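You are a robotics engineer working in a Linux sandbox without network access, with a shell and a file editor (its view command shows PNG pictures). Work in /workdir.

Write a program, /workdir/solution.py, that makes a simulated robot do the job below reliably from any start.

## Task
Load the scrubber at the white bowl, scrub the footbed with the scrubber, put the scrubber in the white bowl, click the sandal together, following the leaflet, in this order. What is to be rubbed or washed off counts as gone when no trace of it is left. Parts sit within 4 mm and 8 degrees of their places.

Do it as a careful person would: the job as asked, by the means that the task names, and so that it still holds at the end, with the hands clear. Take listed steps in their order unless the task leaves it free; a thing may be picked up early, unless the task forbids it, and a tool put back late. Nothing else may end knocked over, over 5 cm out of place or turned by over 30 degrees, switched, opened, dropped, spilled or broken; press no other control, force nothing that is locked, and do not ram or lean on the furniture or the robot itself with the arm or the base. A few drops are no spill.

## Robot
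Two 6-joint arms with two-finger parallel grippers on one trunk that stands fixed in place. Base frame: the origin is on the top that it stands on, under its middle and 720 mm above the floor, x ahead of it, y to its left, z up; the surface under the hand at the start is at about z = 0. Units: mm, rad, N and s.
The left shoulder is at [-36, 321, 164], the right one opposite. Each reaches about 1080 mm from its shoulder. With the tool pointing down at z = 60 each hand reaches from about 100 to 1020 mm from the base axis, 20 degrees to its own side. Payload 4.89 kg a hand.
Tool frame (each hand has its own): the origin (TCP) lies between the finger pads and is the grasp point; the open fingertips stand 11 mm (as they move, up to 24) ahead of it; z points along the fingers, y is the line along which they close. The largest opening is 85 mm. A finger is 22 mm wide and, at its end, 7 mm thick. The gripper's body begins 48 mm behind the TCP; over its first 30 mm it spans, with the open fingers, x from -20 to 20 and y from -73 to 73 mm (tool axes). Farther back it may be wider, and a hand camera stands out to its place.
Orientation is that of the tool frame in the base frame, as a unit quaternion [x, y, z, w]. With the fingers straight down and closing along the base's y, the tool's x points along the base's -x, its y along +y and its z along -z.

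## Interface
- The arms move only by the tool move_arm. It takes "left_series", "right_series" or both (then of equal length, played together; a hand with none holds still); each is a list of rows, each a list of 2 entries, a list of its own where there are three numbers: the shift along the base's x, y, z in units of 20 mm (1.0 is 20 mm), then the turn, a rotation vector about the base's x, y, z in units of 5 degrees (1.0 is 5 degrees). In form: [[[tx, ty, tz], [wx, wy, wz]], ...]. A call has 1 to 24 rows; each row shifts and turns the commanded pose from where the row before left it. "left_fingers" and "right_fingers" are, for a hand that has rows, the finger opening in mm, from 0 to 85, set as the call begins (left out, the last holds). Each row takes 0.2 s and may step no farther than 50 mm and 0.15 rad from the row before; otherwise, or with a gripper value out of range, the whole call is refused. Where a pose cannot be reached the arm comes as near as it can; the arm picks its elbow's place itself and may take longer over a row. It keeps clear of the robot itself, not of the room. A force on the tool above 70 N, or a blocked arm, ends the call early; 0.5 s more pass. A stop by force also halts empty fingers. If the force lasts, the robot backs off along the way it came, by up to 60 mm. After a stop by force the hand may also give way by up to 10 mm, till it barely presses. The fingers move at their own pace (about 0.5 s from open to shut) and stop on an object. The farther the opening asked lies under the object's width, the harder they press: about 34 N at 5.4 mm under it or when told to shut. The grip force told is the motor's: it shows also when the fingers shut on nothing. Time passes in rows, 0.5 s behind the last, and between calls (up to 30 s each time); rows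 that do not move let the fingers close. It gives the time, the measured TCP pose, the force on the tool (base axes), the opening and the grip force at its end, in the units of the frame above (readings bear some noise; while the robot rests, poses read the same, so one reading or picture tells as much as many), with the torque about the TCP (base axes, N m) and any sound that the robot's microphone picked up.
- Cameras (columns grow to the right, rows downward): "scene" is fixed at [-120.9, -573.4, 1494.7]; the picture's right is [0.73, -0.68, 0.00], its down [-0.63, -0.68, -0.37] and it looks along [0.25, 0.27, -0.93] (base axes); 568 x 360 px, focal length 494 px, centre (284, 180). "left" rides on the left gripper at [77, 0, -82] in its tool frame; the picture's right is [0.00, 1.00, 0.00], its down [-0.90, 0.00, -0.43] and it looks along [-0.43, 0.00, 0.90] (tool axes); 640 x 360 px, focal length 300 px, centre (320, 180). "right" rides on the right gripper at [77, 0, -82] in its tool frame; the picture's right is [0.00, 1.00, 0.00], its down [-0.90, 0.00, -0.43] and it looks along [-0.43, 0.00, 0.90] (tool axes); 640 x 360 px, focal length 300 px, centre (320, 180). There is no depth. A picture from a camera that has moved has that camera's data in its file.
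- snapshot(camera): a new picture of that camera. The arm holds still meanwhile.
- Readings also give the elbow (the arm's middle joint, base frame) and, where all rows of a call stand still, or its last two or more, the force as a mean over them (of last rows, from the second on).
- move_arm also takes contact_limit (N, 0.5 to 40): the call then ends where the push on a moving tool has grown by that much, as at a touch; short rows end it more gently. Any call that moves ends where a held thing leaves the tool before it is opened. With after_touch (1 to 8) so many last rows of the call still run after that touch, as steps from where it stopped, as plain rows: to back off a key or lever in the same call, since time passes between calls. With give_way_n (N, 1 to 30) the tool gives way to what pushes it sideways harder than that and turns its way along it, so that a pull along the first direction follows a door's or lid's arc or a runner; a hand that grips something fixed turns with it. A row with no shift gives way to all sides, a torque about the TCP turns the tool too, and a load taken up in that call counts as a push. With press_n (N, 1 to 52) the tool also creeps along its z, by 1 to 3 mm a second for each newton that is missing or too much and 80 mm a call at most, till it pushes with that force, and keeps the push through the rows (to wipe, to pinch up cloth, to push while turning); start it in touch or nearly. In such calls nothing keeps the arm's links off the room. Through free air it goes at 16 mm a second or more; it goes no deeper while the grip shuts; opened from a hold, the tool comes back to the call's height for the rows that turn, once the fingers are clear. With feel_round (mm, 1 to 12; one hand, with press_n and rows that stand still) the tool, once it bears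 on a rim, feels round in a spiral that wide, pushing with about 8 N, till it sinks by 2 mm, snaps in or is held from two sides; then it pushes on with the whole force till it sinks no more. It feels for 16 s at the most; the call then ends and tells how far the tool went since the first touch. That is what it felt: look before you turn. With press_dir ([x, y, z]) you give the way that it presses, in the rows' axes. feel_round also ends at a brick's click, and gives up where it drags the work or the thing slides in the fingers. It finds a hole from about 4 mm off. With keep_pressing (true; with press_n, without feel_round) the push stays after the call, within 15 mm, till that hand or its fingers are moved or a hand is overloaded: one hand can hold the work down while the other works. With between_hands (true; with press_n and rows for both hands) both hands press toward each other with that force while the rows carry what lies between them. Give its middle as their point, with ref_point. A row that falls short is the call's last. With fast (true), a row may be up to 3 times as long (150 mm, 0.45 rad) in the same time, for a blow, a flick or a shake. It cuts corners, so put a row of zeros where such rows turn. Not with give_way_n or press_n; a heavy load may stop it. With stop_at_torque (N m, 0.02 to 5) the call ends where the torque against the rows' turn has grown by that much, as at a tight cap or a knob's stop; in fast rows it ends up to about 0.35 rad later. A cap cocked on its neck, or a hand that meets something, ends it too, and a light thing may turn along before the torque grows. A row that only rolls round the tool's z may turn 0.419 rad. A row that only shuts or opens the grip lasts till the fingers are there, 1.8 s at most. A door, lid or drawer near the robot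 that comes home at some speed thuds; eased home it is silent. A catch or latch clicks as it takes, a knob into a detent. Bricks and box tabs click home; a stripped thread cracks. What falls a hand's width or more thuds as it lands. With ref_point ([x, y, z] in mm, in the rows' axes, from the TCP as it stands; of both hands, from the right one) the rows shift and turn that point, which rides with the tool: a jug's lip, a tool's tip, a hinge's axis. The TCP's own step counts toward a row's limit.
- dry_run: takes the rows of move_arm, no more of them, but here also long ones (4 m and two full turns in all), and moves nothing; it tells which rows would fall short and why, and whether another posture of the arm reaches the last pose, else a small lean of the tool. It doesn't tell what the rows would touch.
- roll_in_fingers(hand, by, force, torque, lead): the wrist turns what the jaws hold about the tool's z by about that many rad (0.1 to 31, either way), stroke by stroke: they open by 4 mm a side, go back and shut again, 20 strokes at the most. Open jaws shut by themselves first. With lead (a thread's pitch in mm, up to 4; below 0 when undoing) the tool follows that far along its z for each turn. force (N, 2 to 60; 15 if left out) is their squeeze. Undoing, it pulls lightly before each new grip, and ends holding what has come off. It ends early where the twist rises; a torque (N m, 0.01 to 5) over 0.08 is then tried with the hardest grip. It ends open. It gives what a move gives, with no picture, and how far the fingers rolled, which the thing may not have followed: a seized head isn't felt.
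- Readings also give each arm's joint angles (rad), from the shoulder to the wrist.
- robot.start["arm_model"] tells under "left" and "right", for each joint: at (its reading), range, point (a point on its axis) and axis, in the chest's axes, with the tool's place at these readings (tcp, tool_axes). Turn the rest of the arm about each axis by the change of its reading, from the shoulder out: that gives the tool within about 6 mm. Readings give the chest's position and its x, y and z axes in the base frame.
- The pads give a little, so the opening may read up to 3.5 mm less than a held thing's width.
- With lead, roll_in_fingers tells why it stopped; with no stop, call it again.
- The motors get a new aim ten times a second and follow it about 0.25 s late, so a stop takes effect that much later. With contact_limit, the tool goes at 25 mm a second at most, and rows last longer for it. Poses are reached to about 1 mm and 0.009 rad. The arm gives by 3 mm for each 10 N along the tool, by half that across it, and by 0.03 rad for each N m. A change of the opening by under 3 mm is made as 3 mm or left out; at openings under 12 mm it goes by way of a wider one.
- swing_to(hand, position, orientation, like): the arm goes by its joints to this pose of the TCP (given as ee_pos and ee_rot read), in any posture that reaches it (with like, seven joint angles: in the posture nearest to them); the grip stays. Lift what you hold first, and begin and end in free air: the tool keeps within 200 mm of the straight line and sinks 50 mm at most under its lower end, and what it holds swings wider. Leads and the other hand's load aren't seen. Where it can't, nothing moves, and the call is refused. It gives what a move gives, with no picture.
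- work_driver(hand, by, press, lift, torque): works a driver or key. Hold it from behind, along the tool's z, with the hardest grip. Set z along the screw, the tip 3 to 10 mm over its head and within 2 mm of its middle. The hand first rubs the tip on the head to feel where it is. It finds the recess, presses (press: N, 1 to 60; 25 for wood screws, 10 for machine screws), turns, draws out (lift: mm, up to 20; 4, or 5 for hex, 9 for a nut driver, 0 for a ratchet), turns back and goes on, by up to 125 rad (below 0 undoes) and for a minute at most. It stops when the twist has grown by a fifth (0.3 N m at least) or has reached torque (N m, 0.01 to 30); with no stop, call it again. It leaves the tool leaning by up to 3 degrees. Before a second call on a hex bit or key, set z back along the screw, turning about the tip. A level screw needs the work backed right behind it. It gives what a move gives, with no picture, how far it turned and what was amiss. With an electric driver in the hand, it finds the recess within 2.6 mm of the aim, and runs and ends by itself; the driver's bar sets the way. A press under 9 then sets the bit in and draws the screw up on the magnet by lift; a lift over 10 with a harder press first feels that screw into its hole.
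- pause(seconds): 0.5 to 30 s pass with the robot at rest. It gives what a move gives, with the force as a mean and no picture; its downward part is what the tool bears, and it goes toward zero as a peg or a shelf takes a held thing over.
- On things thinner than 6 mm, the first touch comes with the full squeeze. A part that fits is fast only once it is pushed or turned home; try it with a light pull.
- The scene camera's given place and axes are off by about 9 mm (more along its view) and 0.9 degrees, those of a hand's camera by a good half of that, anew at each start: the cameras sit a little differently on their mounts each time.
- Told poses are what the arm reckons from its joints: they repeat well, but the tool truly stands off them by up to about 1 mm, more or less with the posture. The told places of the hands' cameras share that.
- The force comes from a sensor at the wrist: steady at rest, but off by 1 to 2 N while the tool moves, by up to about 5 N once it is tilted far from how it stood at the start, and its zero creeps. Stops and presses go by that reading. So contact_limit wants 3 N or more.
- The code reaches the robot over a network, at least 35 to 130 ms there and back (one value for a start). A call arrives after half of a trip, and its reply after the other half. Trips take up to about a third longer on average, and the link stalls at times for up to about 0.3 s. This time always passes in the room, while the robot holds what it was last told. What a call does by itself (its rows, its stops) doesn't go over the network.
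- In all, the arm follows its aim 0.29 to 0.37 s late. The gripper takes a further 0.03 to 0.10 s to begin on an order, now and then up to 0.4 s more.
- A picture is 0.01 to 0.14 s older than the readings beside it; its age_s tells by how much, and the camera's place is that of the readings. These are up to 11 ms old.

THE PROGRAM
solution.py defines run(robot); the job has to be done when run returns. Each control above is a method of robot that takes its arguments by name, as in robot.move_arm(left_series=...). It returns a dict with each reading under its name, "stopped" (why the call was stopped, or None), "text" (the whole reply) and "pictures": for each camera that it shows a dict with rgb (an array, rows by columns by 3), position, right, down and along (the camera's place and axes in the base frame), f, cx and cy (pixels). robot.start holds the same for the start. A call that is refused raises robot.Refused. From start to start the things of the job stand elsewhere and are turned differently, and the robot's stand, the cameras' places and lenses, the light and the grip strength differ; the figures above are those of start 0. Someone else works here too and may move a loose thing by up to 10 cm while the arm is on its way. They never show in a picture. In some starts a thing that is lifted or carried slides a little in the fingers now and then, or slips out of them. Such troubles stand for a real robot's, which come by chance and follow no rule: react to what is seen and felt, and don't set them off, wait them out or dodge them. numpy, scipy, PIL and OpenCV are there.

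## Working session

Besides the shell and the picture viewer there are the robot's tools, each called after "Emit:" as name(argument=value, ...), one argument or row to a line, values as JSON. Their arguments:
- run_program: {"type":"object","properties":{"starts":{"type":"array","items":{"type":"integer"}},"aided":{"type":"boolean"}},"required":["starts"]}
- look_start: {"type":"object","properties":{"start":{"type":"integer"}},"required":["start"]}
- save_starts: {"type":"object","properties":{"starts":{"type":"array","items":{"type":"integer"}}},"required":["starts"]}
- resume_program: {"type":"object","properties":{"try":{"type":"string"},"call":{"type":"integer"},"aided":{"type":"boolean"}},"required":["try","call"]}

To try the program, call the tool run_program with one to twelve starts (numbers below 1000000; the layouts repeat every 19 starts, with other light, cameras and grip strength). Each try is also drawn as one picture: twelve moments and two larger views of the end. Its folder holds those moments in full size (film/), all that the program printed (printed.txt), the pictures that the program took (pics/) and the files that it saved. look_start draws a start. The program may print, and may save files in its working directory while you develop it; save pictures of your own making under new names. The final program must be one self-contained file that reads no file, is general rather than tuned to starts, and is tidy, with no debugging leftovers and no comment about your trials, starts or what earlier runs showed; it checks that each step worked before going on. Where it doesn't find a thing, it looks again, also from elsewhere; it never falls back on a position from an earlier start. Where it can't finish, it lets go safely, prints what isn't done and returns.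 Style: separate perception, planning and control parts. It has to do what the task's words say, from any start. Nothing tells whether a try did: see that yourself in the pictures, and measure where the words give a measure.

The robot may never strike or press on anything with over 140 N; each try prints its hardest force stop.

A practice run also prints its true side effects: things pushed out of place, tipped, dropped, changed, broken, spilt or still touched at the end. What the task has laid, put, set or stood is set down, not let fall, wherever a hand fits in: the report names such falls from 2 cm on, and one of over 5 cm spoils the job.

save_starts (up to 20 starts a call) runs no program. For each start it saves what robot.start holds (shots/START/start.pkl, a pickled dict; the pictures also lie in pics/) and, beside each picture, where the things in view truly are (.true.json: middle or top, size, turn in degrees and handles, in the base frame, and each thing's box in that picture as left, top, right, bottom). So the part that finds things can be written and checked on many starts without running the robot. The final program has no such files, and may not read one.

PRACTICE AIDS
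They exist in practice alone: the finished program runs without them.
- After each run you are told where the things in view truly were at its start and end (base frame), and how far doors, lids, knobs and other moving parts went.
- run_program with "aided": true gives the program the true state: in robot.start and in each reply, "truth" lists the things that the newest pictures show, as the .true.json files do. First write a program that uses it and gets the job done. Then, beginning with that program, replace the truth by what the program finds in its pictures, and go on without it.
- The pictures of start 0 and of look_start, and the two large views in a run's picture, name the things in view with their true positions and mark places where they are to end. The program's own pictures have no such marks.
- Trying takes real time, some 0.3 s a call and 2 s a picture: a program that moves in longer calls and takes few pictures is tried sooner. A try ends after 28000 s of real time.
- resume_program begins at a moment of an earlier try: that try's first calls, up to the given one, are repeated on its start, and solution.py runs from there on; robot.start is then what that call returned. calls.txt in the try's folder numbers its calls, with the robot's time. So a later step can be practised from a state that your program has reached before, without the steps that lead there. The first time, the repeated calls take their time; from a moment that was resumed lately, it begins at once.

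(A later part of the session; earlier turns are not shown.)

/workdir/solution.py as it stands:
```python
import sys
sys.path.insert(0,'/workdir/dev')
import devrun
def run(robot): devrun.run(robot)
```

```bash
cd /workdir; cat src/d_planning.py
```

```text
# ======================================================================================
# Planning
# ======================================================================================

WRIST_BACK, WRIST_LINK, WRIST_ASIDE, ARM_LENGTH, WRIST_RADIUS = 242.0, 100.0, 127.0, 813.0, 62.0
ROW_SHIFT, ROW_TURN = 42.0, 8.0
BOX_MARGINS = np.array([0, 0, 0.5, 0.5, 2, 2, 4, 4, 4, 4, 6, 5, 5])
NO_WAY = np.inf


class Reach:
    """The geometry of one arm: which tool poses suit it, and smooth ways between them."""

    def __init__(self, base, sign):
        self.base, self.sign = np.asarray(base, float), sign

    def wrist(self, position, direction):
        """The wrist's centre, the normal of the arm's plane and the axis of the last but one joint."""
        centre = position - WRIST_BACK * direction
        out = centre - self.base
        aside = np.degrees(np.arcsin(min(1.0, WRIST_ASIDE / np.hypot(out[0], out[1]))))
        normal = turn(Z, bearing(out) + self.sign * aside)[:3, 1]
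        return centre, normal, unit(np.cross(direction, normal))

    def joints(self, pose):
        centre, normal, axis = self.wrist(pose[:3, 3], pose[:3, 2])
        bend = centre - WRIST_LINK * axis
        return np.array([centre, bend, bend + self.sign * WRIST_ASIDE * normal])

    def roll(self, pose):
        """The angle of the last joint: zero with the camera toward the arm's base."""
        axis = self.wrist(pose[:3, 3], pose[:3, 2])[2]
        return np.degrees(np.arctan2(pose[:3, 1] @ axis, -pose[:3, 0] @ axis))

    def pose(self, position, direction, roll):
        axis = self.wrist(position, direction)[2]
        return pose_of(np.c_[-axis, np.cross(axis, direction), direction], position) @ turn(Z, roll)

    def strain(self, pose):
        """A cost for the arm's posture at this pose."""
        centre, normal, _ = self.wrist(pose[:3, 3], pose[:3, 2])
        roll, out = abs(self.roll(pose)), np.linalg.norm((pose[:3, 3] - self.base)[:2])
        if (roll > 168 or abs(normal @ pose[:3, 2]) > 0.93 or np.linalg.norm((centre - self.base)[:2]) < 150
                or np.linalg.norm(self.joints(pose)[2] - self.base) > ARM_LENGTH - 7):
            return NO_WAY
        return roll / 200 + max(0, roll - 140) / 15 + tilt_of(pose @ DOWN) / 30 + max(0, 265 - out) / 30

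    def within(self, pose):
        """The pose, drawn toward the arm's base if the arm is too short for it."""
        for _ in range(5):
            out = self.joints(pose)[2] - self.base
            pose = shift(-max(0.0, np.linalg.norm(out) - ARM_LENGTH) * unit(out * (1, 1, 0))) @ pose
        return pose

    def between(self, start, end):
        """Poses that swing round the arm's base from one pose to the other, without the first."""
        def spread(pose):
            out = pose[:3, 3] - self.base
            lean = rotation_between(np.eye(4), swing(-Z, pose[:3, 2]))
            return np.r_[np.hypot(out[0], out[1]), bearing(out), out[2], self.roll(pose), lean]

        def poses(count):
            return [self.pose(self.base + turn(Z, around)[:3, :3] @ (out, 0, up),
                              -nudged(np.eye(4), np.r_[0, 0, 0, lean])[:3, 2], roll)
                    for out, around, up, roll, *lean in np.linspace(spread(start), spread(end), count + 1)]

        rough = poses(12)
        far, turned = 12 * np.max([gap(a, b) for a, b in zip(rough, rough[1:])], axis=0)
        return poses(int(max(far / ROW_SHIFT, turned / ROW_TURN)) + 1)[1:]


def straight(start, end, step=ROW_SHIFT):
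    far, turned = gap(start, end)
    count = int(max(far / step, turned / ROW_TURN)) + 1
    whole = np.r_[end[:3, 3] - start[:3, 3], rotation_between(start, end)]
    return [nudged(start, whole * k / count) for k in range(1, count + 1)]


def lowest(pose, opening, load=None):
    """The height of the lowest point of the hand and of the points of its load."""
    boxes = hand_boxes(opening)
    heights = np.minimum(boxes[:, 0] * pose[2, :3], boxes[:, 1] * pose[2, :3]).sum(axis=1) + pose[2, 3]
    return min((heights - BOX_MARGINS).min(), NO_WAY if load is None else carry(pose, load)[:, 2].min())


def hand_clearance(pose, opening, obstacles):
    """How far the hand stays from the table and the points, up to 25 mm."""
    local = carry(inverse(pose), obstacles)
    near = local[(np.abs(local[:, :2]) < (130, 110)).all(axis=1) & (local[:, 2] < 50)][:, None]
    boxes = hand_boxes(opening)
    distances = np.maximum(boxes[:, 0] - near, near - boxes[:, 1]).max(axis=2) - BOX_MARGINS
    return min(distances.min(initial=25), lowest(pose, opening))


def clearance(reach, pose, opening, obstacles):
    """The same for the hand and the wrist together."""
    joints = reach.joints(pose)
    high = obstacles[obstacles[:, 2] > joints[:, 2].min() - WRIST_RADIUS - 25]
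    to_wrist = np.linalg.norm(high[:, None] - joints, axis=2) - WRIST_RADIUS
    over_table = joints[:, 2].min() - WRIST_RADIUS - 20
    return min(hand_clearance(pose, opening, obstacles), to_wrist.min(initial=25), over_table)


def route(reach, start, end, opening, obstacles, load=None, least_height=0.0):
    """The lowest clear way up, across and down from one pose to another."""
    if max(gap(start, end)) < 3:
        return [end]
    tall = obstacles[obstacles[:, 2] > 45]
    tree = KDTree(tall)

    def is_free(pose):
        return (lowest(pose, opening, load) > 62 and clearance(reach, pose, opening, tall) > 10
                and (load is None or tree.query(carry(pose, load), distance_upper_bound=15)[0].min() > 14))

    for height in np.arange(max(least_height, min(start[2, 3], end[2, 3])), 520, 15.0).tolist() + [520.0]:
        first, last = (at_height(pose, max(height, pose[2, 3])) for pose in (start, end))
        across = reach.between(first, last)
        if all(is_free(pose) for pose in [first] + across):
            break
    way = straight(start, first) + across + straight(last, end)
    return [pose for before, pose in zip([start] + way, way) if max(gap(before, pose)) > 0.01] or [end]


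def viewpoint(target, distance, yaw, slant):
    """The tool pose whose camera looks at the target, slanted from straight down toward the fingers."""
    hand = hand_pose((0, 0, 0), yaw, 25.45 - slant)
    camera = hand @ MOUNT
    return pose_of(hand, np.asarray(target) - distance * camera[:3, 2] - camera[:3, 3])


def stood_back(tool, back, height):
    """The tool pose raised and moved toward its camera's side, for a view of what it is to work on."""
    return shift(back * unit(tool[:3, 0] * (1, 1, 0)) + height * Z) @ tool


def viewpoints(reach, target, distance, obstacles, aside=0.0):
    """Clear poses that look at the target from different sides, or past a load in the hand."""
    facing = bearing(target - reach.base)
    angles = (0, 20), (75, 20), (-75, 20), (0, 0), (125, 15), (-125, 15), (50, 40), (-50, 40), (40, -10), (-40, -10)
    for farther, (turned, slant) in itertools.product((0, 60), angles):
        pose = viewpoint(target, distance + farther, facing + turned, slant) @ shift(0, np.copysign(aside, turned), 0)
        if reach.strain(pose) < NO_WAY and clearance(reach, pose, FULL_OPENING, obstacles) > 12:
            yield pose


# --- Grips ----------------------------------------------------------------------------

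Transfer = collections.namedtuple("Transfer", "cost grip pose approach goal")
APPROACH = 70.0
SPARE_TABLE = ((210, 300), (-230, 130))


@dataclasses.dataclass(eq=False)
class Grip:
    """A way to hold a thing."""

    tool: np.ndarray  # the tool's pose in the thing's frame
    width: float  # of the thing between the jaws
    opening: float  # of the jaws as they come
    release: float  # their opening to let go
    cost: float
    squash: float  # the share by which they narrow the thing
    plunge: float = 0.0  # how much deeper they go if nothing is in the way


def grips(frame, width, leans, cost=0.0, squash=0.0, play=9.0):
    """Grips whose fingertips meet at the frame's origin and close along its y.

    The jaws come with much or little room to spare, and open by the play to let go.
    """
    found = []
    for lean, yaw, spare in itertools.product(leans, (0, 180), (16, 8)):
        tips = frame @ hand_pose((0, 0, 9 * abs(np.sin(np.radians(lean)))), yaw, lean)
        found.append(Grip(tips @ shift(0, 0, -fingertip(width)), width, width + spare, width + play,
                          cost + abs(lean) / 20 + (spare < 10), squash))
    return found


def leg_grips(strap, y, z, slope, depths):
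    """Slanting grips on a strap's leg, which can turn it from its back to its side and from there to its feet."""
    found = []
    for spin, side, depth, lean in itertools.product(strap.alike, (1, -1), depths, (56.5, 48, 135)):
        frame = spin @ shift(side * (strap.width / 2 - depth), y, z) @ turn(X, slope) @ turn(Y, side * lean)
        found += grips(frame, 9.5, (0,), (depth != depths[0]) + (lean < 50), 0.3, 18.0)
    return found


def brim_grips(pad):
    """Grips from all sides on just the top of a pad that is hemmed in."""
    found = []
    for yaw in range(0, 180, 15):
        width = np.ptp(pad.body.corners @ turn(Z, yaw)[:3, 1])
        found += grips(shift(0, 0, PAD_HEIGHT - 3.4) @ turn(Z, yaw), width, (0,), 4 + width / 20)[1::2]
    return [dataclasses.replace(grip, plunge=4.0) for grip in found]


def handle_grips(z, width, depth, leans):
    """Grips on the scrubber at a height, leaning from its axis, with the fingertips that deep past it."""
    return [grip for lean in leans
            for grip in grips(shift(0, 0, z) @ turn(Y, lean) @ shift(0, 0, -depth), width, (0,), abs(lean) / 30)]


def across_x(z):
    return shift(0, 0, z) @ turn(Z, 90)


SLIGHT, STEEP = (0, 10, -10, 20, -20), (0, 20, -20, 45, -45)

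# Grips that can bring a thing to its goal, and further ones that can only lay it ready for those.
FINAL_GRIPS = {
    GREEN_PAD: grips(across_x(2.5), 34, SLIGHT),
    ORANGE_PAD: grips(across_x(2.5), 38, SLIGHT),
    BLUE_PAD: grips(across_x(2.5), 38, SLIGHT),
    FOOTBED: grips(shift(-34, 0, 2.8), 52, (0, 15, -15, 25, -25, 35, -35), squash=0.13),
    NARROW_STRAP: grips(across_x(28), 28, (0,), 0.0, 0.14) + grips(across_x(28), 28, (12, -12), 1.0, 0.14),
    WIDE_STRAP: grips(across_x(41), 42, (0,), 0.0, 0.12) + grips(across_x(41), 42, (12, -12), 1.0, 0.12),
    BUCKLE: grips(across_x(2.2), 32, SLIGHT) + grips(shift(0, 0, 2.2), 30, SLIGHT, 0.3),
    SCRUBBER: [dataclasses.replace(grip, cost=cost) for grip, cost in
               zip(handle_grips(68, 24.6, 20, (-30, -40, 30, 40))[::4], (1.5, 2, 2.5, 3))],
}
HELPING_GRIPS = {
    GREEN_PAD: grips(across_x(2.5), 34, STEEP) + grips(shift(0, 0, 2.5), 54, STEEP) + brim_grips(GREEN_PAD),
    ORANGE_PAD: grips(across_x(2.5), 38, STEEP) + grips(shift(0, 0, 2.5), 30, STEEP) + brim_grips(ORANGE_PAD),
    BLUE_PAD: grips(across_x(2.5), 38, STEEP) + brim_grips(BLUE_PAD)[:2],
    FOOTBED: FINAL_GRIPS[FOOTBED],
    NARROW_STRAP: FINAL_GRIPS[NARROW_STRAP] + grips(across_x(39), 28, (0,), 1.5, 0.14)
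    + leg_grips(NARROW_STRAP, 49.3, 13, 7, (10,)),
    WIDE_STRAP: FINAL_GRIPS[WIDE_STRAP] + grips(across_x(52), 42, (0,), 1.5, 0.12)
    + leg_grips(WIDE_STRAP, 42.2, 15, 2, (14, 10)),
    BUCKLE: [grip for face in (np.eye(4), shift(0, 0, 10) @ FLIP) for grip in
             grips(face @ across_x(2.2), 32, STEEP) + grips(face @ shift(0, 0, 2.2), 30, STEEP)],
    SCRUBBER: handle_grips(68, 24.6, 8, (0, 30)) + handle_grips(68, 24.6, 3, (-55, -65))
    + handle_grips(40, 17, 3, (-92,)) + handle_grips(40, 17, 0, (-92,)),
}


def variants(thing, pose):
    """The poses that the thing has just as well."""
    spins = [turn(Z, yaw) for yaw in range(0, 360, 15)] if thing.round else [np.eye(4)]
    return [pose @ alike @ spin for alike in thing.alike for spin in spins
            if not (thing.round and alike[0, 0] < 0)]


def crowding(reach, tool, approach, openings, obstacles):
    """A cost for how tight it is at the tool pose and on the way to it."""
    room = min(clearance(reach, tool, opening, obstacles) for opening in openings)
    for back in (8, 20, 40, APPROACH):
        if room > 0.3:
            room = min(room, clearance(reach, shift(back * approach) @ tool, openings[0], obstacles))
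    return NO_WAY if room <= 0.3 else max(0.0, 2.2 - room)


def way_in(tool, opening, pose, skin):
    """The side from which the open hand gets round a thing: from above if it can, else along the fingers."""
    upward = pose[:3, 2] if pose[2, 2] > 0.8 else Z

    def room(way):
        return min(1.0, *(hand_clearance(shift(back * way) @ tool, opening, skin) for back in (8, 16, 24, 32)))

    return max((unit(upward - tool[:3, 2]), -tool[:3, 2]), key=room)


def same_bite(tool, other):
    """Whether the fingertips stand at much the same places at the two tool poses."""
    tips = carry(tool - other, (0, 0, fingertip(0)))
    return np.linalg.norm(tips) < 8 and abs(tool[:3, 1] @ other[:3, 1]) > np.cos(np.radians(20))


def transfers(reach, thing, pose, options, goals, here, there):
    """Ways to take the thing and bring it to one of the (cost, pose) goals, the cheapest first.

    The points here and there are what is in the way at the two ends.
    """
    skin, found = carry(pose, thing.skin), []
    here = here[np.linalg.norm(here - pose[:3, 3], axis=1) < 420]
    for grip in options:
        openings, picks = (grip.opening, grip.width), []
        for variant in variants(thing, pose):
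            tool = variant @ grip.tool
            if tool[2, 2] < -0.6:
                picks.append((reach.strain(tool), variant, tool))
        taken = []
        for strain, variant, tool in sorted(picks, key=lambda entry: entry[0]):
            if strain < NO_WAY and len(taken) < 5 and clearance(reach, tool, openings[0], skin) > 0.3:
                approach = way_in(tool, openings[0], variant, skin)
                cost = strain + crowding(reach, tool, approach, openings, here)
                taken += [(cost, variant, approach)] * int(cost < NO_WAY)
        if not taken:
            continue
        puts = sorted(((cost + reach.strain(goal @ grip.tool), k) for k, (cost, goal) in enumerate(goals)))
        given = []
        for cost, k in puts[:60]:
            if cost < NO_WAY and len(given) < 3:
                tool = goals[k][1] @ grip.tool
                cost += max(crowding(reach, tool, way, (grip.release, grip.width), there)
                            for way in (Z, -tool[:3, 2]))
                given += [(cost, goals[k][1])] * int(cost < NO_WAY)
        found += [Transfer(grip.cost + take + give, grip, variant, approach, goal)
                  for take, variant, approach in taken for give, goal in given]
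    return sorted(found, key=lambda transfer: transfer.cost)


def free_places(thing, board, obstacles, rests):
    """Goals on the board or the table from which the thing can be taken again, with a cost for little room."""
    outline_points, grip, goals = thing.skin[::len(thing.skin) // 150 + 1], FINAL_GRIPS[thing][0], []
    on_board = carry(board, grid(np.arange(-120, 121, 24), np.arange(-84, 101, 24), BOARD_TOP).reshape(-1, 3))
    on_table = grid(*[np.arange(low, high + 1, 30) for low, high in SPARE_TABLE]).reshape(-1, 3)
    for spots, extra in ((on_board, 0.0), (on_table, 0.5)):
        standing = obstacles[obstacles[:, 2] > spots[0, 2] + 3]
        tree, few = KDTree(standing[:, :2]), standing[::3]
        for spot, yaw, rest in itertools.product(spots, range(0, 360, 30), rests):
            goal = shift(spot) @ turn(Z, yaw) @ rest
            points = carry(goal, outline_points)
            if spot[2] > 0 and (np.abs(carry(inverse(board), points)[:, :2]) > BOARD_HALF - 5).any():
                continue
            room = tree.query(points[:, :2], distance_upper_bound=40)[0].min()
            if room > 12 and (rest[2, 2] < 0.5 or hand_clearance(goal @ grip.tool, grip.opening, few) > 2):
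                goals.append((extra + max(0.0, 35 - room) / 8, goal))
    return goals


# --- Scrubbing ------------------------------------------------------------------------

SCRUB_END, SCRUB_SIDE, SCRUB_ADVANCE = 99.0, 14.0, 4.5


def strokes(start, end):
    """Points on the footbed for crosswise strokes that advance from one x to another."""
    count = int(abs(end - start) / SCRUB_ADVANCE) + 1
    xs = np.r_[[start] * 4, np.linspace(start, end, 2 * count + 1), [end] * 4]
    return [(x, SCRUB_SIDE * (0, 1, 0, -1)[k % 4], FOOTBED_TOP) for k, x in enumerate(xs)]
```

```bash
cd /workdir; cat src/e_control.py; sed -n 1,250p src/f_job.py
```

```text
# ======================================================================================
# Control
# ======================================================================================

SQUEEZE, LEAST_HOLD = 7.5, 1.8
GIVE_PER_NEWTON = 0.3


class Setback(Exception):
    """A step did not work; it can be tried again."""


class OutOfReach(Setback):
    """The arm fell short of a pose."""


class Dropped(Setback):
    """A thing has left the fingers at a pose."""

    def __init__(self, thing, pose):
        super().__init__(f"the {thing.name} slipped out of the fingers")
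        self.thing, self.pose = thing, pose


class Unfinished(Exception):
    """A step keeps failing."""


def rows_through(start, poses):
    return [[((b[:3, 3] - a[:3, 3]) / 20).tolist(), (rotation_between(a, b) / 5).tolist()]
            for a, b in zip([start] + poses, poses)]


def blend(a, b, share):
    return nudged(a, share * np.r_[b[:3, 3] - a[:3, 3], rotation_between(a, b)])


class Arm:
    """One arm with its hand and camera."""

    def __init__(self, robot, side):
        self.robot, self.side = robot, side
        base = np.add(robot.start["chest position"], robot.start["arm_model"][side]["point"][0])
        self.reach = Reach(base, 1 if side == "left" else -1)
        self.load = self.grip = self.in_hand = None
        self.snapped = False
        self.offset = np.zeros(6)
        self.take_readings(robot.start)
        self.pose = self.reading
        self.camera = Camera(self.reading, robot.start["pictures"][side])

    def take_readings(self, reply):
        rotation = Rotation.from_quat(reply[self.side + "_ee_rot"])
        self.reading = pose_of(rotation.as_matrix(), reply[self.side + "_ee_pos"])
        self.opening, self.squeeze = reply[self.side + "_grip_width"], reply[self.side + "_gripper_force"]
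        self.force = np.array(reply[self.side + "_contact_force"])

    def call(self, poses, fingers=None, **options):
        """Plays up to 24 rows; returns why the call was stopped, if it was."""
        options[self.side + "_series"] = rows_through(self.pose, poses)
        if fingers is not None:
            options[self.side + "_fingers"] = float(np.clip(fingers, 0, FULL_OPENING))
        try:
            reply = self.robot.move_arm(**options)
        except self.robot.Refused as refusal:
            raise Setback(f"a move was refused: {refusal}") from refusal
        self.take_readings(reply)
        self.snapped |= "snap" in reply["text"] or "click" in reply["text"]
        measured = nudged(self.reading, self.offset)
        arrived = not reply["stopped"] and "press_n" not in options and max(gap(measured, poses[-1])) < 1.5
        self.pose = blend(poses[-1], measured, 0.3) if arrived else measured
        if self.load and self.squeeze < LEAST_HOLD:
            lost, self.load = self.load, None
            raise Dropped(lost, self.pose @ self.in_hand)
        return reply["stopped"]

    def move(self, poses, fingers=None, resumes=8, **options):
        """Follows the poses; returns whether a touch ended the move.

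        A stop for a lost load is a false alarm while the fingers still press, and the move then goes on.
        """
        poses = [self.reach.within(pose) for pose in poses]
        poses = [step for a, b in zip([self.pose] + poses, poses) for step in straight(a, b, ROW_SHIFT + 4)]
        for first in range(0, len(poses), 24):
            part = poses[first:first + 24]
            stopped = self.call(part, fingers if first == 0 else None, **options)
            alarm = stopped and "left the tool" in stopped
            if alarm and resumes:
                nearest = np.argmin([max(gap(self.pose, pose)) for pose in part])
                return self.move(poses[first + nearest:], None, resumes - 1, **options)
            if stopped and not alarm and "contact_limit" in options:
                return True
            if stopped:
                raise Setback(f"the {self.side} arm was stopped: {stopped}")
            if "press_n" not in options and max(gap(self.pose, part[-1])) > 6:
                raise OutOfReach(f"the {self.side} arm fell short")
        return False

    def line(self, end, step=ROW_SHIFT):
        self.move(straight(self.pose, end, step))

    def feel(self, end, limit=4.0):
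        """Goes slowly toward the pose; returns whether it touched something on the way."""
        return self.move(straight(self.pose, end, 5.0), contact_limit=limit)

    def press(self, force, rows=6):
        """Pushes down with the force and eases off again; returns the pose under the push."""
        idle = self.force[2]
        self.move([self.pose] * rows, press_n=force, press_dir=[0, 0, -1])
        reached = self.pose
        for _ in range(3):
            if self.force[2] - idle > 2:
                self.call(straight(self.pose, raised(self.pose, GIVE_PER_NEWTON * (self.force[2] - idle)), 3.0))
                self.pose = nudged(self.reading, self.offset)
        return reached

    def set_fingers(self, opening):
        """Moves the fingers and waits till they are there or press on something."""
        self.move([self.pose] * 4, opening)
        for _ in range(2):
            if self.opening < opening - 1.5 or (self.opening > opening + 1.5 and self.squeeze < LEAST_HOLD):
                self.move([self.pose] * 3)

    def hold(self, thing, grip, pose):
        """Notes that the fingers have closed on a thing that was at the pose; they centre it."""
        in_hand = inverse(self.pose) @ pose
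        self.in_hand = shift(0, inverse(grip.tool)[1, 3] - in_hand[1, 3], 0) @ in_hand
        self.load, self.grip = thing, grip

    def let_go(self):
        self.load = None
        self.set_fingers(self.grip.release)

    def swivel(self):
        """By how much the load has turned in the fingers."""
        return angle_between(self.in_hand[:3, 2], inverse(self.grip.tool)[:3, 2])

    def look(self):
        """Takes a picture; its place is also the best reading of the tool's pose."""
        self.move([self.pose])
        view = View(self.camera, self.robot.snapshot(camera=self.side)["pictures"][self.side], self.opening)
        self.offset = np.r_[view.tool[:3, 3] - self.reading[:3, 3], rotation_between(self.reading, view.tool)]
        self.pose = pose_of(view.tool, blend(self.pose, view.tool, 0.6)[:3, 3])
        view.held = self.load and (self.load, self.in_hand)
        return view

    def can_reach(self, pose):
        """Asks the robot whether the hand can come down to the pose, and a little farther."""
        above = at_height(pose, max(pose[2, 3], 200))
        start = at_height(self.pose, max(self.pose[2, 3], 200))
        way = self.reach.between(start, above)
        way = [start] + way[:-1][::len(way) // 18 + 1] + [above, blend(above, pose, 0.6)]
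        way = [self.reach.within(step) for step in way] + [pose, self.reach.within(raised(pose, -10))]
        try:
            reply = self.robot.dry_run(**{self.side + "_series": rows_through(self.pose, way)})
        except self.robot.Refused:
            return False
        return "would fall short" not in reply["text"]


PARKED = {"left": hand_pose((330, 280, 420)), "right": hand_pose((120, -220, 700))}

# The first look round: for each picture the spot on the table, the distance, the yaw and the slant.
SURVEY = {
    "right": [((340, -570), 360, 0, 5), ((380, -390), 340, 0, 0), ((380, -370), 300, -90, 20),
              ((390, -350), 300, 0, 30), ((400, -330), 300, 45, 40), ((370, -340), 300, 100, 15),
              ((280, -90), 330, 90, 25), ((270, -70), 330, 0, 5)],
    "left": [((290, 200), 380, 0, 5), ((300, 170), 330, -60, 30), ((280, -80), 350, 0, 5),
             ((380, -200), 300, -150, 15), ((340, -300), 300, -90, 35), ((340, -300), 320, 0, 15),
             ((340, -280), 300, 80, 10)],
}

# For each part: how deep it engages, the push that takes it home, whether it clicks there, and the
# offsets along and across the sole at which it is tried.
Fitting = collections.namedtuple("Fitting", "depth push clicks probes")
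ROUND_ABOUT = [(0, 0), (0, 0), (0, 0), (0, 1.2), (0, -1.2), (1.2, 0), (-1.2, 0)]
FITTINGS = {**dict.fromkeys(PADS, Fitting(10, 8, False, ROUND_ABOUT)),
            FOOTBED: Fitting(8, 4, False, [(0, 0), (0, 0), (1.5, 0), (-1.5, 0)]),
            **dict.fromkeys(STRAPS, Fitting(8, 26, True, ROUND_ABOUT)), BUCKLE: Fitting(6, 26, True, ROUND_ABOUT)}
LEAST_PASSES, MOST_PASSES = 2, 5


def trace(*words):
    pass


class Job:
    """The steps of the job, each checked and tried again where it fails."""

    def __init__(self, robot):
        self.arms = {side: Arm(robot, side) for side in ("left", "right")}
        self.arm = self.arms["left"]
        self.scene = Scene()
        self.scrubber_home, self.passes, self.failed_grips, self.doubts = None, 0, [], []
        self.probes = {part: itertools.cycle(fitting.probes) for part, fitting in FITTINGS.items()}

    def steps(self):
        mounts = [(f"put the {part.name} in", functools.partial(self.mount, part))
                  for part in (*PADS, FOOTBED, *STRAPS, BUCKLE)]
        return [("look round", self.survey), ("load the scrubber and scrub the footbed", self.clean),
                ("put the scrubber in the white bowl", self.put_scrubber_away), *mounts,
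                ("look the sandal over", self.inspect)]

    def attempt(self, step, tries=12):
        for count in range(tries):
            try:
                if count:
                    self.back_off()
                return step()
            except Setback as setback:
                print("Setback:", setback)
                if isinstance(setback, Dropped):
                    self.scene.lose(setback.thing, setback.pose)
        raise Unfinished("a step keeps failing")

    def finish(self):
        """Sets down whatever is still held and takes the hands away."""
        for side, arm in self.arms.items():
            for step in (self.put_aside, self.lower_and_let_go):
                if arm.load:
                    with contextlib.suppress(Unfinished):
                        self.attempt(lambda: (self.use(side), arm.load and step()), 2)
        with contextlib.suppress(Unfinished):
            self.attempt(self.park, 2)

    # --- Moving about -----------------------------------------------------------------

    def park(self):
        self.travel(at_height(self.arm.pose, max(self.arm.pose[2, 3], 260)))
        self.travel(PARKED[self.arm.side], FULL_OPENING)

    def use(self, side):
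        """Parks the other arm, so that this one has the table to itself."""
        if self.arm.side != side:
            self.park()
            self.arm = self.arms[side]

    def travel(self, end, fingers=None):
        """Goes to the pose above all that stands on the table; empty fingers are set on the way."""
        arm, scene = self.arm, self.scene
        load, fingers = (carry(arm.in_hand, arm.load.skin[::3]), None) if arm.load else (None, fingers)
        if max(gap(arm.pose, end)) < 1 and (fingers is None or abs(fingers - arm.opening) < 2):
            return
        obstacles = np.vstack([scene.obstacles(arm.load), [(0, 0, 50)]])
        opening = max(arm.opening, fingers or 0)
        try:
            arm.move(route(arm.reach, arm.pose, end, opening, obstacles, load), fingers)
        except OutOfReach:
            arm.move(route(arm.reach, arm.pose, end, opening, obstacles, load, 330.0))

    def back_off(self):
        arm = self.arm
        if arm.pose[2, 3] < 160:
            arm.call(straight(arm.pose, arm.reach.within(raised(arm.pose, 50)), 15.0))

    # --- Looking ----------------------------------------------------------------------

    def look_round(self, side):
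        self.use(side)
        views = []
        for spot, distance, yaw, slant in SURVEY[side]:
            self.travel(viewpoint((*spot, 10), distance, yaw, slant), FULL_OPENING)
            views.append(self.arm.look())
        return views

    def look_at(self, spot, distance, count):
        """Pictures of a spot from different sides."""
        arm, views = self.arm, []
        ends = viewpoints(arm.reach, spot, distance, self.scene.obstacles(arm.load), 130.0 if arm.load else 0.0)
        for end in filter(arm.can_reach, ends):
            self.travel(end, FULL_OPENING)
            views.append(arm.look())
            if len(views) == count:
                break
        return views

    def survey(self):
        scene, views, spots = self.scene, {}, []
        for side in ("right", "left"):
            views[side] = self.look_round(side)
            spots.append(calibrate(self.arm.camera, views[side]))
        scene.clutter = standing_clutter(np.vstack(spots))
        if not scene.find(CUP, views["right"], CUP_AREA):
            self.use("right")
            scene.find(CUP, self.look_at(np.r_[np.mean(CUP_AREA, axis=1), TABLE_TOP], 380, 3), CUP_AREA)
        for thing in (SOLE, FOOTBED, *PADS, *STRAPS, BUCKLE, BOWL, SCRUBBER):
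            scene.find(thing, views["left" if thing in (BOWL, SCRUBBER) else "right"])
        lying = self.known(FOOTBED)
        scene.poses[BOARD] = shift(*lying[:2, 3], 0) @ turn(Z, bearing(lying[:3, 0])) @ BOARD_IN_FOOTBED
        loose = scene.obstacles(CUP, BOARD)[len(scene.clutter):]
        scene.clutter = scene.clutter[KDTree(loose).query(scene.clutter)[0] > 12]

    def known(self, thing):
        if thing not in self.scene.poses:
            self.look_for(thing)
        return self.scene.poses[thing]

    def look_for(self, thing):
        """Finds a thing that is not where it was: first near that place, then on the whole table."""
        arm, scene = self.arm, self.scene
        last = scene.poses.get(thing, scene.fallen.get(thing))
        if last is not None:
            spot = carry(last, thing.middle) * (1, 1, 0)
            views = self.look_at(spot, 330, 4)
            if views and scene.find(thing, views, area_around(spot)):
                scene.review([part for part in scene.loose_parts_near(thing, 130) if part is not arm.load], views)
                return
        for side in [arm.side] + [side for side in self.arms if side != arm.side]:
            if not self.arms[side].load and scene.find(thing, self.look_round(side)):
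                self.use(arm.side)
                return
        self.use(arm.side)
        raise Setback(f"the {thing.name} is not to be seen")

    def confirm(self, thing, views, leeway=RESTING, support=0.5):
        """Corrects a thing's pose, searching for it if need be; tells whether it was still about there."""
        believed = self.scene.poses[thing]
        if not self.scene.follow(thing, views, leeway, support):
            self.look_for(thing)
        away, turned = misfit(thing, self.scene.poses[thing], believed)
        if away > 6 or turned > 8:
            print(f"The {thing.name} is not where it was.")
        return away <= 6 and turned <= 8

    def look_with_load(self):
        """Takes a picture and corrects from it how the load sits in the hand."""
        arm = self.arm
        view = arm.look()
        fit = fit_in_hand(arm.load, view, arm.in_hand, arm.grip.squash)
        trace("in hand", arm.load.name, fit)
        if is_clear(fit, 0.45):
            arm.in_hand = fit.pose
            view.held = arm.load, arm.in_hand
        return view

    # --- Taking and putting -----------------------------------------------------------

    def choose(self, thing, options, goals, sides, there):
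        """The best transfer that an arm can carry out, or None."""
        for side in sides:
            arm, answers = self.arms[side], {}
            found = transfers(arm.reach, thing, self.scene.poses[thing], options, goals,
                              self.scene.obstacles(thing), there)
            found = sorted((transfer for transfer in found if self.failures(transfer) < 2), key=self.failures)
            if found:
                self.use(side)
            for transfer in found[:40]:
                for tool in (transfer.pose @ transfer.grip.tool, transfer.goal @ transfer.grip.tool):
                    key = tool.round(1).tobytes()
                    if key not in answers:
                        answers[key] = arm.can_reach(tool)
                    if not answers[key]:
                        break
                else:
                    return transfer
        return None

    def failures(self, transfer):
        return sum(same_bite(transfer.pose @ transfer.grip.tool, failed) for failed in self.failed_grips)

    def take(self, thing, transfer):
        """Takes the thing; returns False if it turns out to have been moved."""
        arm, scene, grip = self.arm, self.scene, transfer.grip
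        hover, opening = shift(APPROACH * transfer.approach) @ transfer.pose @ grip.tool, grip.opening
        self.travel(hover, opening)
        if not self.confirm(thing, [arm.look()]):
            return False
        self.travel(hover, opening)
        pose = min(variants(thing, scene.poses[thing]), key=lambda variant: gap(variant, transfer.pose)[1])
        tool = pose @ grip.tool
        arm.line(shift(45 * transfer.approach) @ tool)
        if not arm.feel(tool @ shift(0, 0, grip.plunge)) or (inverse(tool) @ arm.pose)[2, 3] > -2:
            arm.set_fingers(grip.width - SQUEEZE)
        trace("grip", thing.name, tool, gap(arm.pose, tool)[0], arm.opening, arm.squeeze, arm.force)
        if arm.squeeze < LEAST_HOLD or arm.opening > grip.width + 3:
            self.failed_grips.append(tool)
            arm.set_fingers(opening)
            arm.line(hover, 20.0)
            self.look_for(thing)
            raise Setback(f"the fingers did not close on the {thing.name}")
        self.failed_grips.clear()
        arm.hold(thing, grip, pose)
        arm.move([raised(arm.pose, height) for height in (3, 8, 16, 28, 45)])
        self.look_with_load()
        return True

    def fetch(self, thing, plan_goals, sides, prepare=None):
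        """Ends with the thing in a hand that can bring it to a goal; lays it ready first if need be.

        Returns whether the thing was taken anew; prepare is then called beforehand with the tool's goal.
        """
        for side, arm in self.arms.items():
            if arm.load:
                self.use(side)
                if arm.load is thing and arm.grip in FINAL_GRIPS[thing] and arm.swivel() < 15:
                    return False
                self.put_aside()
        for _ in range(5):
            for missing in [thing] + [part for part in SEATS if part in self.scene.fallen]:
                self.known(missing)
            goals, there = plan_goals()
            transfer = self.choose(thing, FINAL_GRIPS[thing], goals, sides, there)
            if transfer is None:
                self.lay_ready(thing, sides)
                continue
            if prepare:
                prepare(transfer.goal @ transfer.grip.tool)
            if self.take(thing, transfer):
```

```bash
cd /workdir; sed -n 251,546p src/f_job.py
```

```text
                return True
        raise Setback(f"the {thing.name} could not be taken")

    def places_for(self, thing, rests):
        """Goals at which a thing can wait for a better grip."""
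        scene = self.scene
        if thing is SCRUBBER:
            home = shift(*self.scrubber_home[:2], 0)
            return [(0.0, home @ turn(Z, yaw) @ rest) for yaw in range(0, 360, 15) for rest in rests]
        return free_places(thing, scene.poses[BOARD], scene.obstacles(thing), rests)

    def lay_ready(self, thing, sides):
        """Brings a thing that lies badly to a free place, upright or else on its side, or clears a neighbour away."""
        scene = self.scene
        choices = [(thing, thing.rests[:1])]
        if tilt_of(scene.poses[thing]) > 45:
            choices.append((thing, [rest for rest in thing.rests if abs(rest[2, 2]) < 0.5]))
        choices += [(part, part.rests[:1]) for part in scene.loose_parts_near(thing, 80) if part is not FOOTBED]
        for moved, rests in choices:
            goals, there = self.places_for(moved, rests), scene.obstacles(moved)
            transfer = self.choose(moved, HELPING_GRIPS[moved], goals, sides, there)
            if transfer:
                if self.take(moved, transfer):
                    self.set_down(transfer.goal)
                return
        self.failed_grips.clear()
        self.look_for(thing)
        raise Setback(f"there is no way to take the {thing.name}")

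    def put_aside(self):
        """Sets the load down on a free place."""
        arm, thing = self.arm, self.arm.load
        obstacles, ranked = self.scene.obstacles(thing), []
        for cost, goal in self.places_for(thing, thing.rests[:1]):
            ranked.append((cost + arm.reach.strain(goal @ inverse(arm.in_hand)), goal))
        for cost, goal in sorted(ranked, key=lambda entry: entry[0])[:60]:
            tool = goal @ inverse(arm.in_hand)
            if cost < NO_WAY and clearance(arm.reach, tool, arm.grip.release, obstacles) > 0 and arm.can_reach(tool):
                return self.set_down(goal)
        return self.lower_and_let_go()

    def lower_and_let_go(self):
        arm, thing = self.arm, self.arm.load
        arm.feel(at_height(arm.pose, 10), 3.0)
        arm.let_go()
        self.scene.lose(thing, arm.pose @ arm.in_hand)
        arm.line(raised(arm.pose, 60), 15.0)

    def set_down(self, goal, margin=14):
        """Lowers the load to the goal, feeling its way over the last part, and lets go."""
        arm, thing = self.arm, self.arm.load
        self.travel(raised(goal, margin + 16) @ inverse(arm.in_hand))
        self.look_with_load()
        tool = goal @ inverse(arm.in_hand)
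        arm.line(raised(tool, margin))
        arm.feel(raised(tool, -8), 3.0)
        trace("set down", thing.name, arm.pose[2, 3] - tool[2, 3], arm.force)
        if arm.pose[2, 3] > tool[2, 3] + 9:
            raise Setback(f"the {thing.name} met something on its way down")
        self.scene.place(thing, at_height(arm.pose @ arm.in_hand, goal[2, 3]))
        arm.let_go()
        arm.move([arm.pose @ shift(0, 0, -far) for far in (5, 12, 22, 35, 50, 65)])

    # --- Scrubbing --------------------------------------------------------------------

    def upright_tools(self, place):
        """The tool poses that hold the scrubber upright at a place, the easiest first."""
        arm, obstacles = self.arm, self.scene.obstacles(SCRUBBER)
        tools = [shift(place) @ turn(Z, yaw) @ inverse(arm.in_hand) for yaw in range(0, 360, 15)]
        costs = [arm.reach.strain(tool) + gap(tool, arm.pose)[1] / 200 for tool in tools]
        return [tools[k] for k in np.argsort(costs)
                if costs[k] < NO_WAY and clearance(arm.reach, tools[k], arm.grip.release, obstacles) > 0.3]

    def over_bowl(self):
        """Brings the scrubber over the bowl; returns the pose at which it stands on the bowl's floor."""
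        arm, scene = self.arm, self.scene
        for _ in range(3):
            floor = np.r_[self.known(BOWL)[:2, 3], BOWL_FLOOR]
            tool = next(filter(arm.can_reach, self.upright_tools(floor)), None)
            if tool is None:
                self.put_aside()
                break
            goal = tool @ arm.in_hand
            self.travel(stood_back(tool, 35, 85))
            if self.confirm(BOWL, [self.look_with_load()], (4, 4, 0.1, 0.02, 0.02, 0.02)):
                return pose_of(goal, np.r_[scene.poses[BOWL][:2, 3], BOWL_FLOOR])
        raise Setback("the scrubber could not be brought to the bowl")

    def load_scrubber(self):
        arm = self.arm
        tool = self.over_bowl() @ inverse(arm.in_hand)
        self.travel(raised(tool, 72))
        arm.feel(raised(tool, -6), 3.0)
        trace("dip", arm.pose[2, 3] - tool[2, 3])
        if arm.pose[2, 3] > tool[2, 3] + 9:
            raise Setback("the scrubber did not reach the bottom of the bowl")
        soaking, dripping = [arm.pose] * 6, [raised(tool, 45)] * 6
        rising, leaving = straight(arm.pose, dripping[0], 10.0), straight(dripping[0], raised(tool, 75), 15.0)
        arm.move(soaking + rising + dripping + leaving)

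    def scrubbing_goals(self):
        """Upright scrubber poses at the footbed's far end, the better the more its strokes follow the jaws."""
        footbed = self.known(FOOTBED)
        ends = carry(footbed, [(x, 0, FOOTBED_TOP) for x in (-SCRUB_END, SCRUB_END)])
        far = max(ends, key=lambda end: np.linalg.norm(end - self.arms["left"].reach.base))
        level = pose_of(turn(Z, bearing(footbed[:3, 0])), far)
        goals = [(abs(off) / 20, level @ turn(Z, yaw + off)) for yaw in (0, 180) for off in (0, 10, -10, 20, -20)]
        return goals, self.scene.obstacles(SCRUBBER)

    def scrub(self, start, end):
        """One pass of crosswise strokes along the footbed."""
        arm, scene = self.arm, self.scene
        goals = self.scrubbing_goals()[0]
        goals.sort(key=lambda goal: goal[0] + arm.reach.strain(goal[1] @ arm.grip.tool))
        goal = next((goal for _, goal in goals if arm.can_reach(goal @ arm.grip.tool)), None)
        if goal is None:
            self.put_aside()
            raise Setback("the footbed is out of reach with this grip")

        def tool_at(point):
            return pose_of(goal, carry(scene.poses[FOOTBED], point)) @ inverse(arm.in_hand)

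        points = strokes(start, end)
        self.travel(stood_back(tool_at((0, 0, FOOTBED_TOP)), 70, 100))
        if not self.confirm(FOOTBED, [self.look_with_load()], (4, 4, 0.3, 0.1, 0.1, 3)):
            raise Setback("the footbed was moved")
        first = tool_at(points[0])
        self.travel(raised(first, 14))
        if not arm.feel(raised(first, -10), 3.0):
            raise Setback("the scrubber did not touch the footbed")
        trace("touch", arm.pose[2, 3] - first[2, 3])
        for k in range(0, len(points), 24):
            arm.move([at_height(tool_at(point), arm.pose[2, 3]) for point in points[k:k + 24]],
                     press_n=5, press_dir=[0, 0, -1])
        trace("scrub", arm.pose[:3, 3], arm.force)
        arm.move([raised(arm.pose, 12), raised(tool_at((0.6 * end, 0, FOOTBED_TOP)), 40)])
        self.look_with_load()

    def looks_clean(self):
        """Whether pictures from two sides show the whole footbed and no dirt on it."""
        self.use("right")
        views = self.look_at(carry(self.known(FOOTBED), (0, 0, FOOTBED_TOP)), 230, 2)
        self.confirm(FOOTBED, views)
        spots, seen = dirt_spots(views, self.scene.poses[FOOTBED])
        trace("dirt", len(spots), seen * 100, *([spots.mean(axis=0)] if len(spots) else []))
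        return len(spots) < 4 and seen > 0.95

    def clean(self):
        """Loads the scrubber and scrubs, two times at least, till the pictures show no dirt."""
        if self.scrubber_home is None:
            self.scrubber_home = self.known(SCRUBBER)[:3, 3] * (1, 1, 0)
        while self.passes < LEAST_PASSES or not self.looks_clean():
            if self.passes == MOST_PASSES:
                self.doubts.append("get the last marks off the footbed")
                return
            self.fetch(SCRUBBER, self.scrubbing_goals, ["left"])
            self.load_scrubber()
            way = (-1) ** self.passes
            self.scrub(-way * SCRUB_END, way * SCRUB_END)
            self.passes += 1

    def put_scrubber_away(self):
        def goals():
            floor = shift(*self.known(BOWL)[:2, 3], BOWL_FLOOR)
            return [(0.0, floor @ turn(Z, yaw)) for yaw in range(0, 360, 15)], self.scene.obstacles(SCRUBBER)

        def is_in_bowl():
            self.use("left")
            views = self.look_at(self.known(BOWL)[:3, 3], 330, 1)
            return any(shows_in_bowl(view, self.scene.poses[BOWL]) for view in views)

        if not self.arms["left"].load and is_in_bowl():
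            return
        self.fetch(SCRUBBER, goals, ["left"])
        self.set_down(self.over_bowl(), 66)
        if not is_in_bowl():
            self.scene.lose(SCRUBBER, self.scene.poses[SCRUBBER])
            raise Setback("the scrubber does not show in the bowl")

    # --- Assembly ---------------------------------------------------------------------

    def seats(self, part):
        seat = self.known(SOLE) @ SEATS[part][0]
        return [seat @ alike for alike in part.alike if alike[2, 2] > 0]

    def mount(self, part):
        scene = self.scene

        def goals():
            seats, there = self.seats(part), scene.obstacles(part)
            return [(0.0, seat) for seat in seats], there[np.linalg.norm(there - seats[0][:3, 3], axis=1) > 75]

        if part is NARROW_STRAP and not self.arm.load and tilt_of(self.known(WIDE_STRAP)) > 45:
            self.lay_ready(WIDE_STRAP, ["right", "left"])
        if self.arm.load or FITTINGS[part].clicks or not self.is_home(part, self.known(part)):
            sides = ["left", "right"] if part is FOOTBED else ["right", "left"]
            self.insert(part, self.fetch(part, goals, sides, self.locate_sole))
        self.check_seat(part)

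    def seat_tool(self, part):
        """The tool pose that has the held part in its seat."""
        arm = self.arm
        tools = [seat @ inverse(arm.in_hand) for seat in self.seats(part)]
        return min(tools, key=lambda tool: arm.reach.strain(tool) + gap(tool, arm.pose)[1] / 100)

    def locate_sole(self, tool):
        """Locates the sole from both sides of a tool pose over it, where the arm's errors are much the same."""
        views = []
        for along in (55, -55):
            self.travel(shift(along * unit(tool[:3, 1] * (1, 1, 0))) @ raised(tool, 65), FULL_OPENING)
            views.append(self.look_with_load() if self.arm.load else self.arm.look())
        if not self.confirm(SOLE, views, FLAT, 0.42):
            raise Setback("the sole was moved")

    def line_up(self, part):
        """Brings the held part just above its seat and checks that the sole is still there."""
        self.travel(raised(self.seat_tool(part), FITTINGS[part].depth + 16))
        view = self.look_with_load() if part in (*PADS, BUCKLE) else self.arm.look()
        if not self.confirm(SOLE, [view], UNMOVED, 0.32):
            raise Setback("the sole was moved")

    def insert(self, part, located):
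        """Pushes the held part home and lets go; if it does not go in, sets it down for a new grip."""
        arm, scene, fitting = self.arm, self.scene, FITTINGS[part]
        for again in (False, True) if arm.can_reach(self.seat_tool(part)) else ():
            if again or not located:
                self.locate_sole(self.seat_tool(part))
            self.line_up(part)
            tool = shift(scene.poses[SOLE][:3, :2] @ next(self.probes[part])) @ self.seat_tool(part)
            self.travel(raised(tool, fitting.depth + 16))
            arm.line(raised(tool, fitting.depth + 12), 5.0)
            arm.snapped = False
            arm.feel(raised(tool, -6))
            trace("felt", (arm.pose[:3, 3] - tool[:3, 3]) @ scene.poses[SOLE][:3, :3], arm.force, arm.snapped)
            reached = arm.press(fitting.push)
            trace("pressed", (reached[:3, 3] - tool[:3, 3]) @ scene.poses[SOLE][:3, :3], arm.force, arm.snapped)
            if arm.snapped or (not fitting.clicks and reached[2, 3] < tool[2, 3] + 0.6 * fitting.depth):
                scene.place(part, tool @ arm.in_hand)
                arm.let_go()
                arm.move([raised(arm.pose, height) for height in (5, 12, 22, 45, 75)])
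                return
            arm.line(raised(tool, fitting.depth + 16), 6.0)
        if part is FOOTBED:
            self.lower_and_let_go()
        else:
            self.put_aside()
        raise Setback(f"the {part.name} did not go home")

    def is_home(self, part, pose, slack=1.0):
        """Whether the pose is within 4 mm and 8 degrees of the part's seat, times the slack."""
        away, turned = misfit(part, pose, self.seats(part)[0])
        trace("seated", part.name, away, turned)
        return away < 4 * slack and turned < 8 * slack

    def sits(self, part, views, slack=1.0):
        """Whether the views show the part in its seat."""
        return self.scene.follow(part, views, support=0.3) and self.is_home(part, self.scene.poses[part], slack)

    def look_at_sandal(self):
        """Pictures of the sandal from three sides, taken anew if it has been moved."""
        for _ in range(2):
            views = self.look_at(carry(self.known(SOLE), (0, 0, SOLE_TOP)), 260, 3)
            if self.confirm(SOLE, views, FLAT, 0.42):
                break
        return views

    def check_seat(self, part):
        """Looks whether the part sits in its seat now that the hand has let go, and again if in doubt."""
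        scene, views = self.scene, [self.arm.look()]
        scene.follow(SOLE, views, FLAT)
        if not self.sits(part, views):
            views = self.look_at_sandal()
            scene.place(part, min(self.seats(part), key=lambda seat: gap(seat, scene.poses[part])[1]))
            if not self.sits(part, views, 2.0 if FITTINGS[part].clicks else 1.0):
                scene.lose(part, scene.poses[part])
                raise Setback(f"the {part.name} does not sit in its seat")
        scene.mounted.append(part)

    def inspect(self):
        """A last look at the sandal, with the hands clear of it."""
        views = self.look_at_sandal()
        self.doubts += [f"seat the {part.name}" for part in (FOOTBED, *STRAPS, BUCKLE) if not self.sits(part, views)]


def run(robot):
    job = Job(robot)
    steps = job.steps()
    try:
        while steps:
            job.attempt(steps[0][1])
            print("Done:", steps.pop(0)[0])
    except Exception as error:
        print("Giving up:", repr(error))
    job.finish()
    undone = job.doubts + [name for name, _ in steps]
    print("Not done: " + "; ".join(undone) if undone else "The job is done.")
```

```bash
cd /workdir; cp dev/sol032.py solution.py; ls runs | tail -5; cat runs/037*/log.txt | cut -c1-200 | head -80; cat dev/x5.py
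```

```text
036_start304
036_start305
036_start306
036_start307
037_start304
 49/14  find cup True [sup 0.76 n355 (309.7 -570.1 2.8 | -0.0 -0.0 -3.7)] 
 49/14  follow sole True [sup 0.67 n1255 (229.7 -41.1 0.1 | 0.0 -0.0 117.9)] moved 0.4 0.2
 49/14  find buckle True [sup 0.88 n157 (344.3 -376.4 22.3 | -102.1 90.0 -134.9)] 
 49/14  find white bowl True [sup 0.96 n269 (252.1 275.5 -0.9 | 0.0 -0.0 0.6)] 
 49/14  PRINT Done: look round
 58/15  follow buckle True [sup 0.98 n40 (352.9 -381.8 22.3 | 74.0 90.0 -137.9)] moved 0.2 0.9
 61/15  grip buckle (331.6 -368.6 38.8 | 180.0 -45.0 -31.9) 0.4 30.0 30.5 [2.5, 0.5, 1.8]
 62/15     ~ ['stopped in row 5 (left hand): the held thing left the tool; the commanded pose is now the measured one']
 62/15  PRINT Setback: the buckle slipped out of the fingers
 80/19  find buckle True [sup 0.98 n96 (358.0 -385.3 26.7 | 179.0 63.1 -32.7)] 
 87/20  follow buckle True [sup 0.96 n39 (358.5 -385.8 26.7 | 179.0 63.3 -32.8)] moved 0.7 0.2
 90/20  grip buckle (363.7 -388.9 48.3 | -179.5 -18.3 147.9) 0.3 30.0 30.1 [-0.7, -0.3, -0.7]
 93/21  in hand buckle [sup 0.79 n46 (-3.4 0.3 21.5 | -0.2 -32.9 180.0) sq-0.01]
 96/22  in hand buckle [sup 0.84 n47 (-2.8 0.3 21.6 | -0.1 -33.0 -179.9) sq-0.02]
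 98/22     ~ ['stopped in row 5 (right hand): the force on the tool changed by as much as was asked; the commanded pose now l']
 98/22  set down buckle -6.8 [-2.6, -1.4, 1.8]
110/23  follow buckle False [sup 0.13 n39 (351.4 -381.8 24.0 | -59.3 89.7 90.7)] moved 0.5 0.2
127/27  find buckle True [sup 1.00 n144 (348.8 -378.9 15.9 | -178.7 3.1 149.5)] moved 9.0 178.4
127/27  PRINT The buckle is not where it was.
144/31  find buckle True [sup 1.00 n144 (348.8 -378.9 15.6 | -178.7 2.2 149.3)] moved 0.3 0.9
144/31  PRINT Setback: there is no way to take the buckle
161/35  find buckle True [sup 1.00 n144 (348.7 -378.8 16.0 | -178.8 1.7 149.5)] moved 0.4 0.5
161/35  PRINT Setback: there is no way to take the buckle
178/39  find buckle True [sup 1.00 n144 (348.8 -379.0 15.7 | -179.2 2.8 149.0)] moved 0.3 1.3
178/39  PRINT Setback: there is no way to take the buckle
195/43  find buckle True [sup 1.00 n144 (348.8 -379.1 15.9 | -179.1 2.4 149.4)] moved 0.2 0.6
195/43  PRINT Setback: there is no way to take the buckle
195/43  Traceback (most recent call last):
  File "/workdir/dev/lib.py", line 1500, in attempt
    return step()
  File "/workdir/dev/lib.py", line 1896, in mount
    self.insert(part, self.fetch(part, goals, sides, self.locate_sole))
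                      ~~~~~~~~~~^^^^^^^^^^^^^^^^^^^^^^^^^^^^^^^^^^^^^^
  File "/workdir/dev/lib.py", line 1695, in fetch
    self.lay_ready(thing, sides)
    ~~~~~~~~~~~~~~^^^^^^^^^^^^^^
  File "/workdir/dev/lib.py", line 1727, in lay_ready
    raise Setback(f"there is no way to take the {thing.name}")
lib.Setback: there is no way to take the buckle

During handling of the above exception, another exception occurred:

Traceback (most recent call last):
  File "/workdir/dev/devrun.py", line 101, in run
    try: (main or lib.run)(rec)
         ~~~~~~~~~~~~~~~~~^^^^^
  File "/workdir/dev/lib.py", line 1989, in run
    job.attempt(steps[0][1])
    ~~~~~~~~~~~^^^^^^^^^^^^^
  File "/workdir/dev/lib.py", line 1502, in attempt
    print("Setback:", setback)
    ~~~~~^^^^^^^^^^^^^^^^^^^^^
  File "/workdir/dev/devrun.py", line 36, in pr
    if rec.sb>cfg.MAXSB: builtins.print(*w); raise DevCap('dev cap')
                                             ^^^^^^^^^^^^^^^^^^^^^^^
devrun.DevCap: dev cap

195/43  real 416.1 cpu 102.1
import sys,glob,json,os; sys.path.insert(0,'/workdir/dev')
from pics import *
n,s,a,b=map(int,sys.argv[1:5])
d=f'/workdir/runs/{n:03d}_start{s}/'
calls=[l.split() for l in open(d+'calls.txt') if l[0].isdigit()]
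files=[f for f in sorted(glob.glob(d+'pics/*.json')) if 'true' not in f and not os.path.basename(f).startswith('000')]
k=0; last=0; line=[]
for c in calls:
    t=float(c[1])
    if c[3]=='snapshot':
        p=json.load(open(files[k])); name=os.path.basename(files[k])[:-5]; k+=1
        if a<=int(c[0])<=b: print(' '.join(line),'| call',c[0],f'{t:.0f}s',name,' '.join(f'{x:.0f}' for x in (told_pose(p)@inverse(MOUNT))[:3,3]), 'tilt %.0f'%tilt_of(told_pose(p)@inverse(MOUNT)@DOWN))
        line=[]
    else: line.append('d' if c[3]=='dry_run' else f'{t-last:.1f}')
    last=t
```

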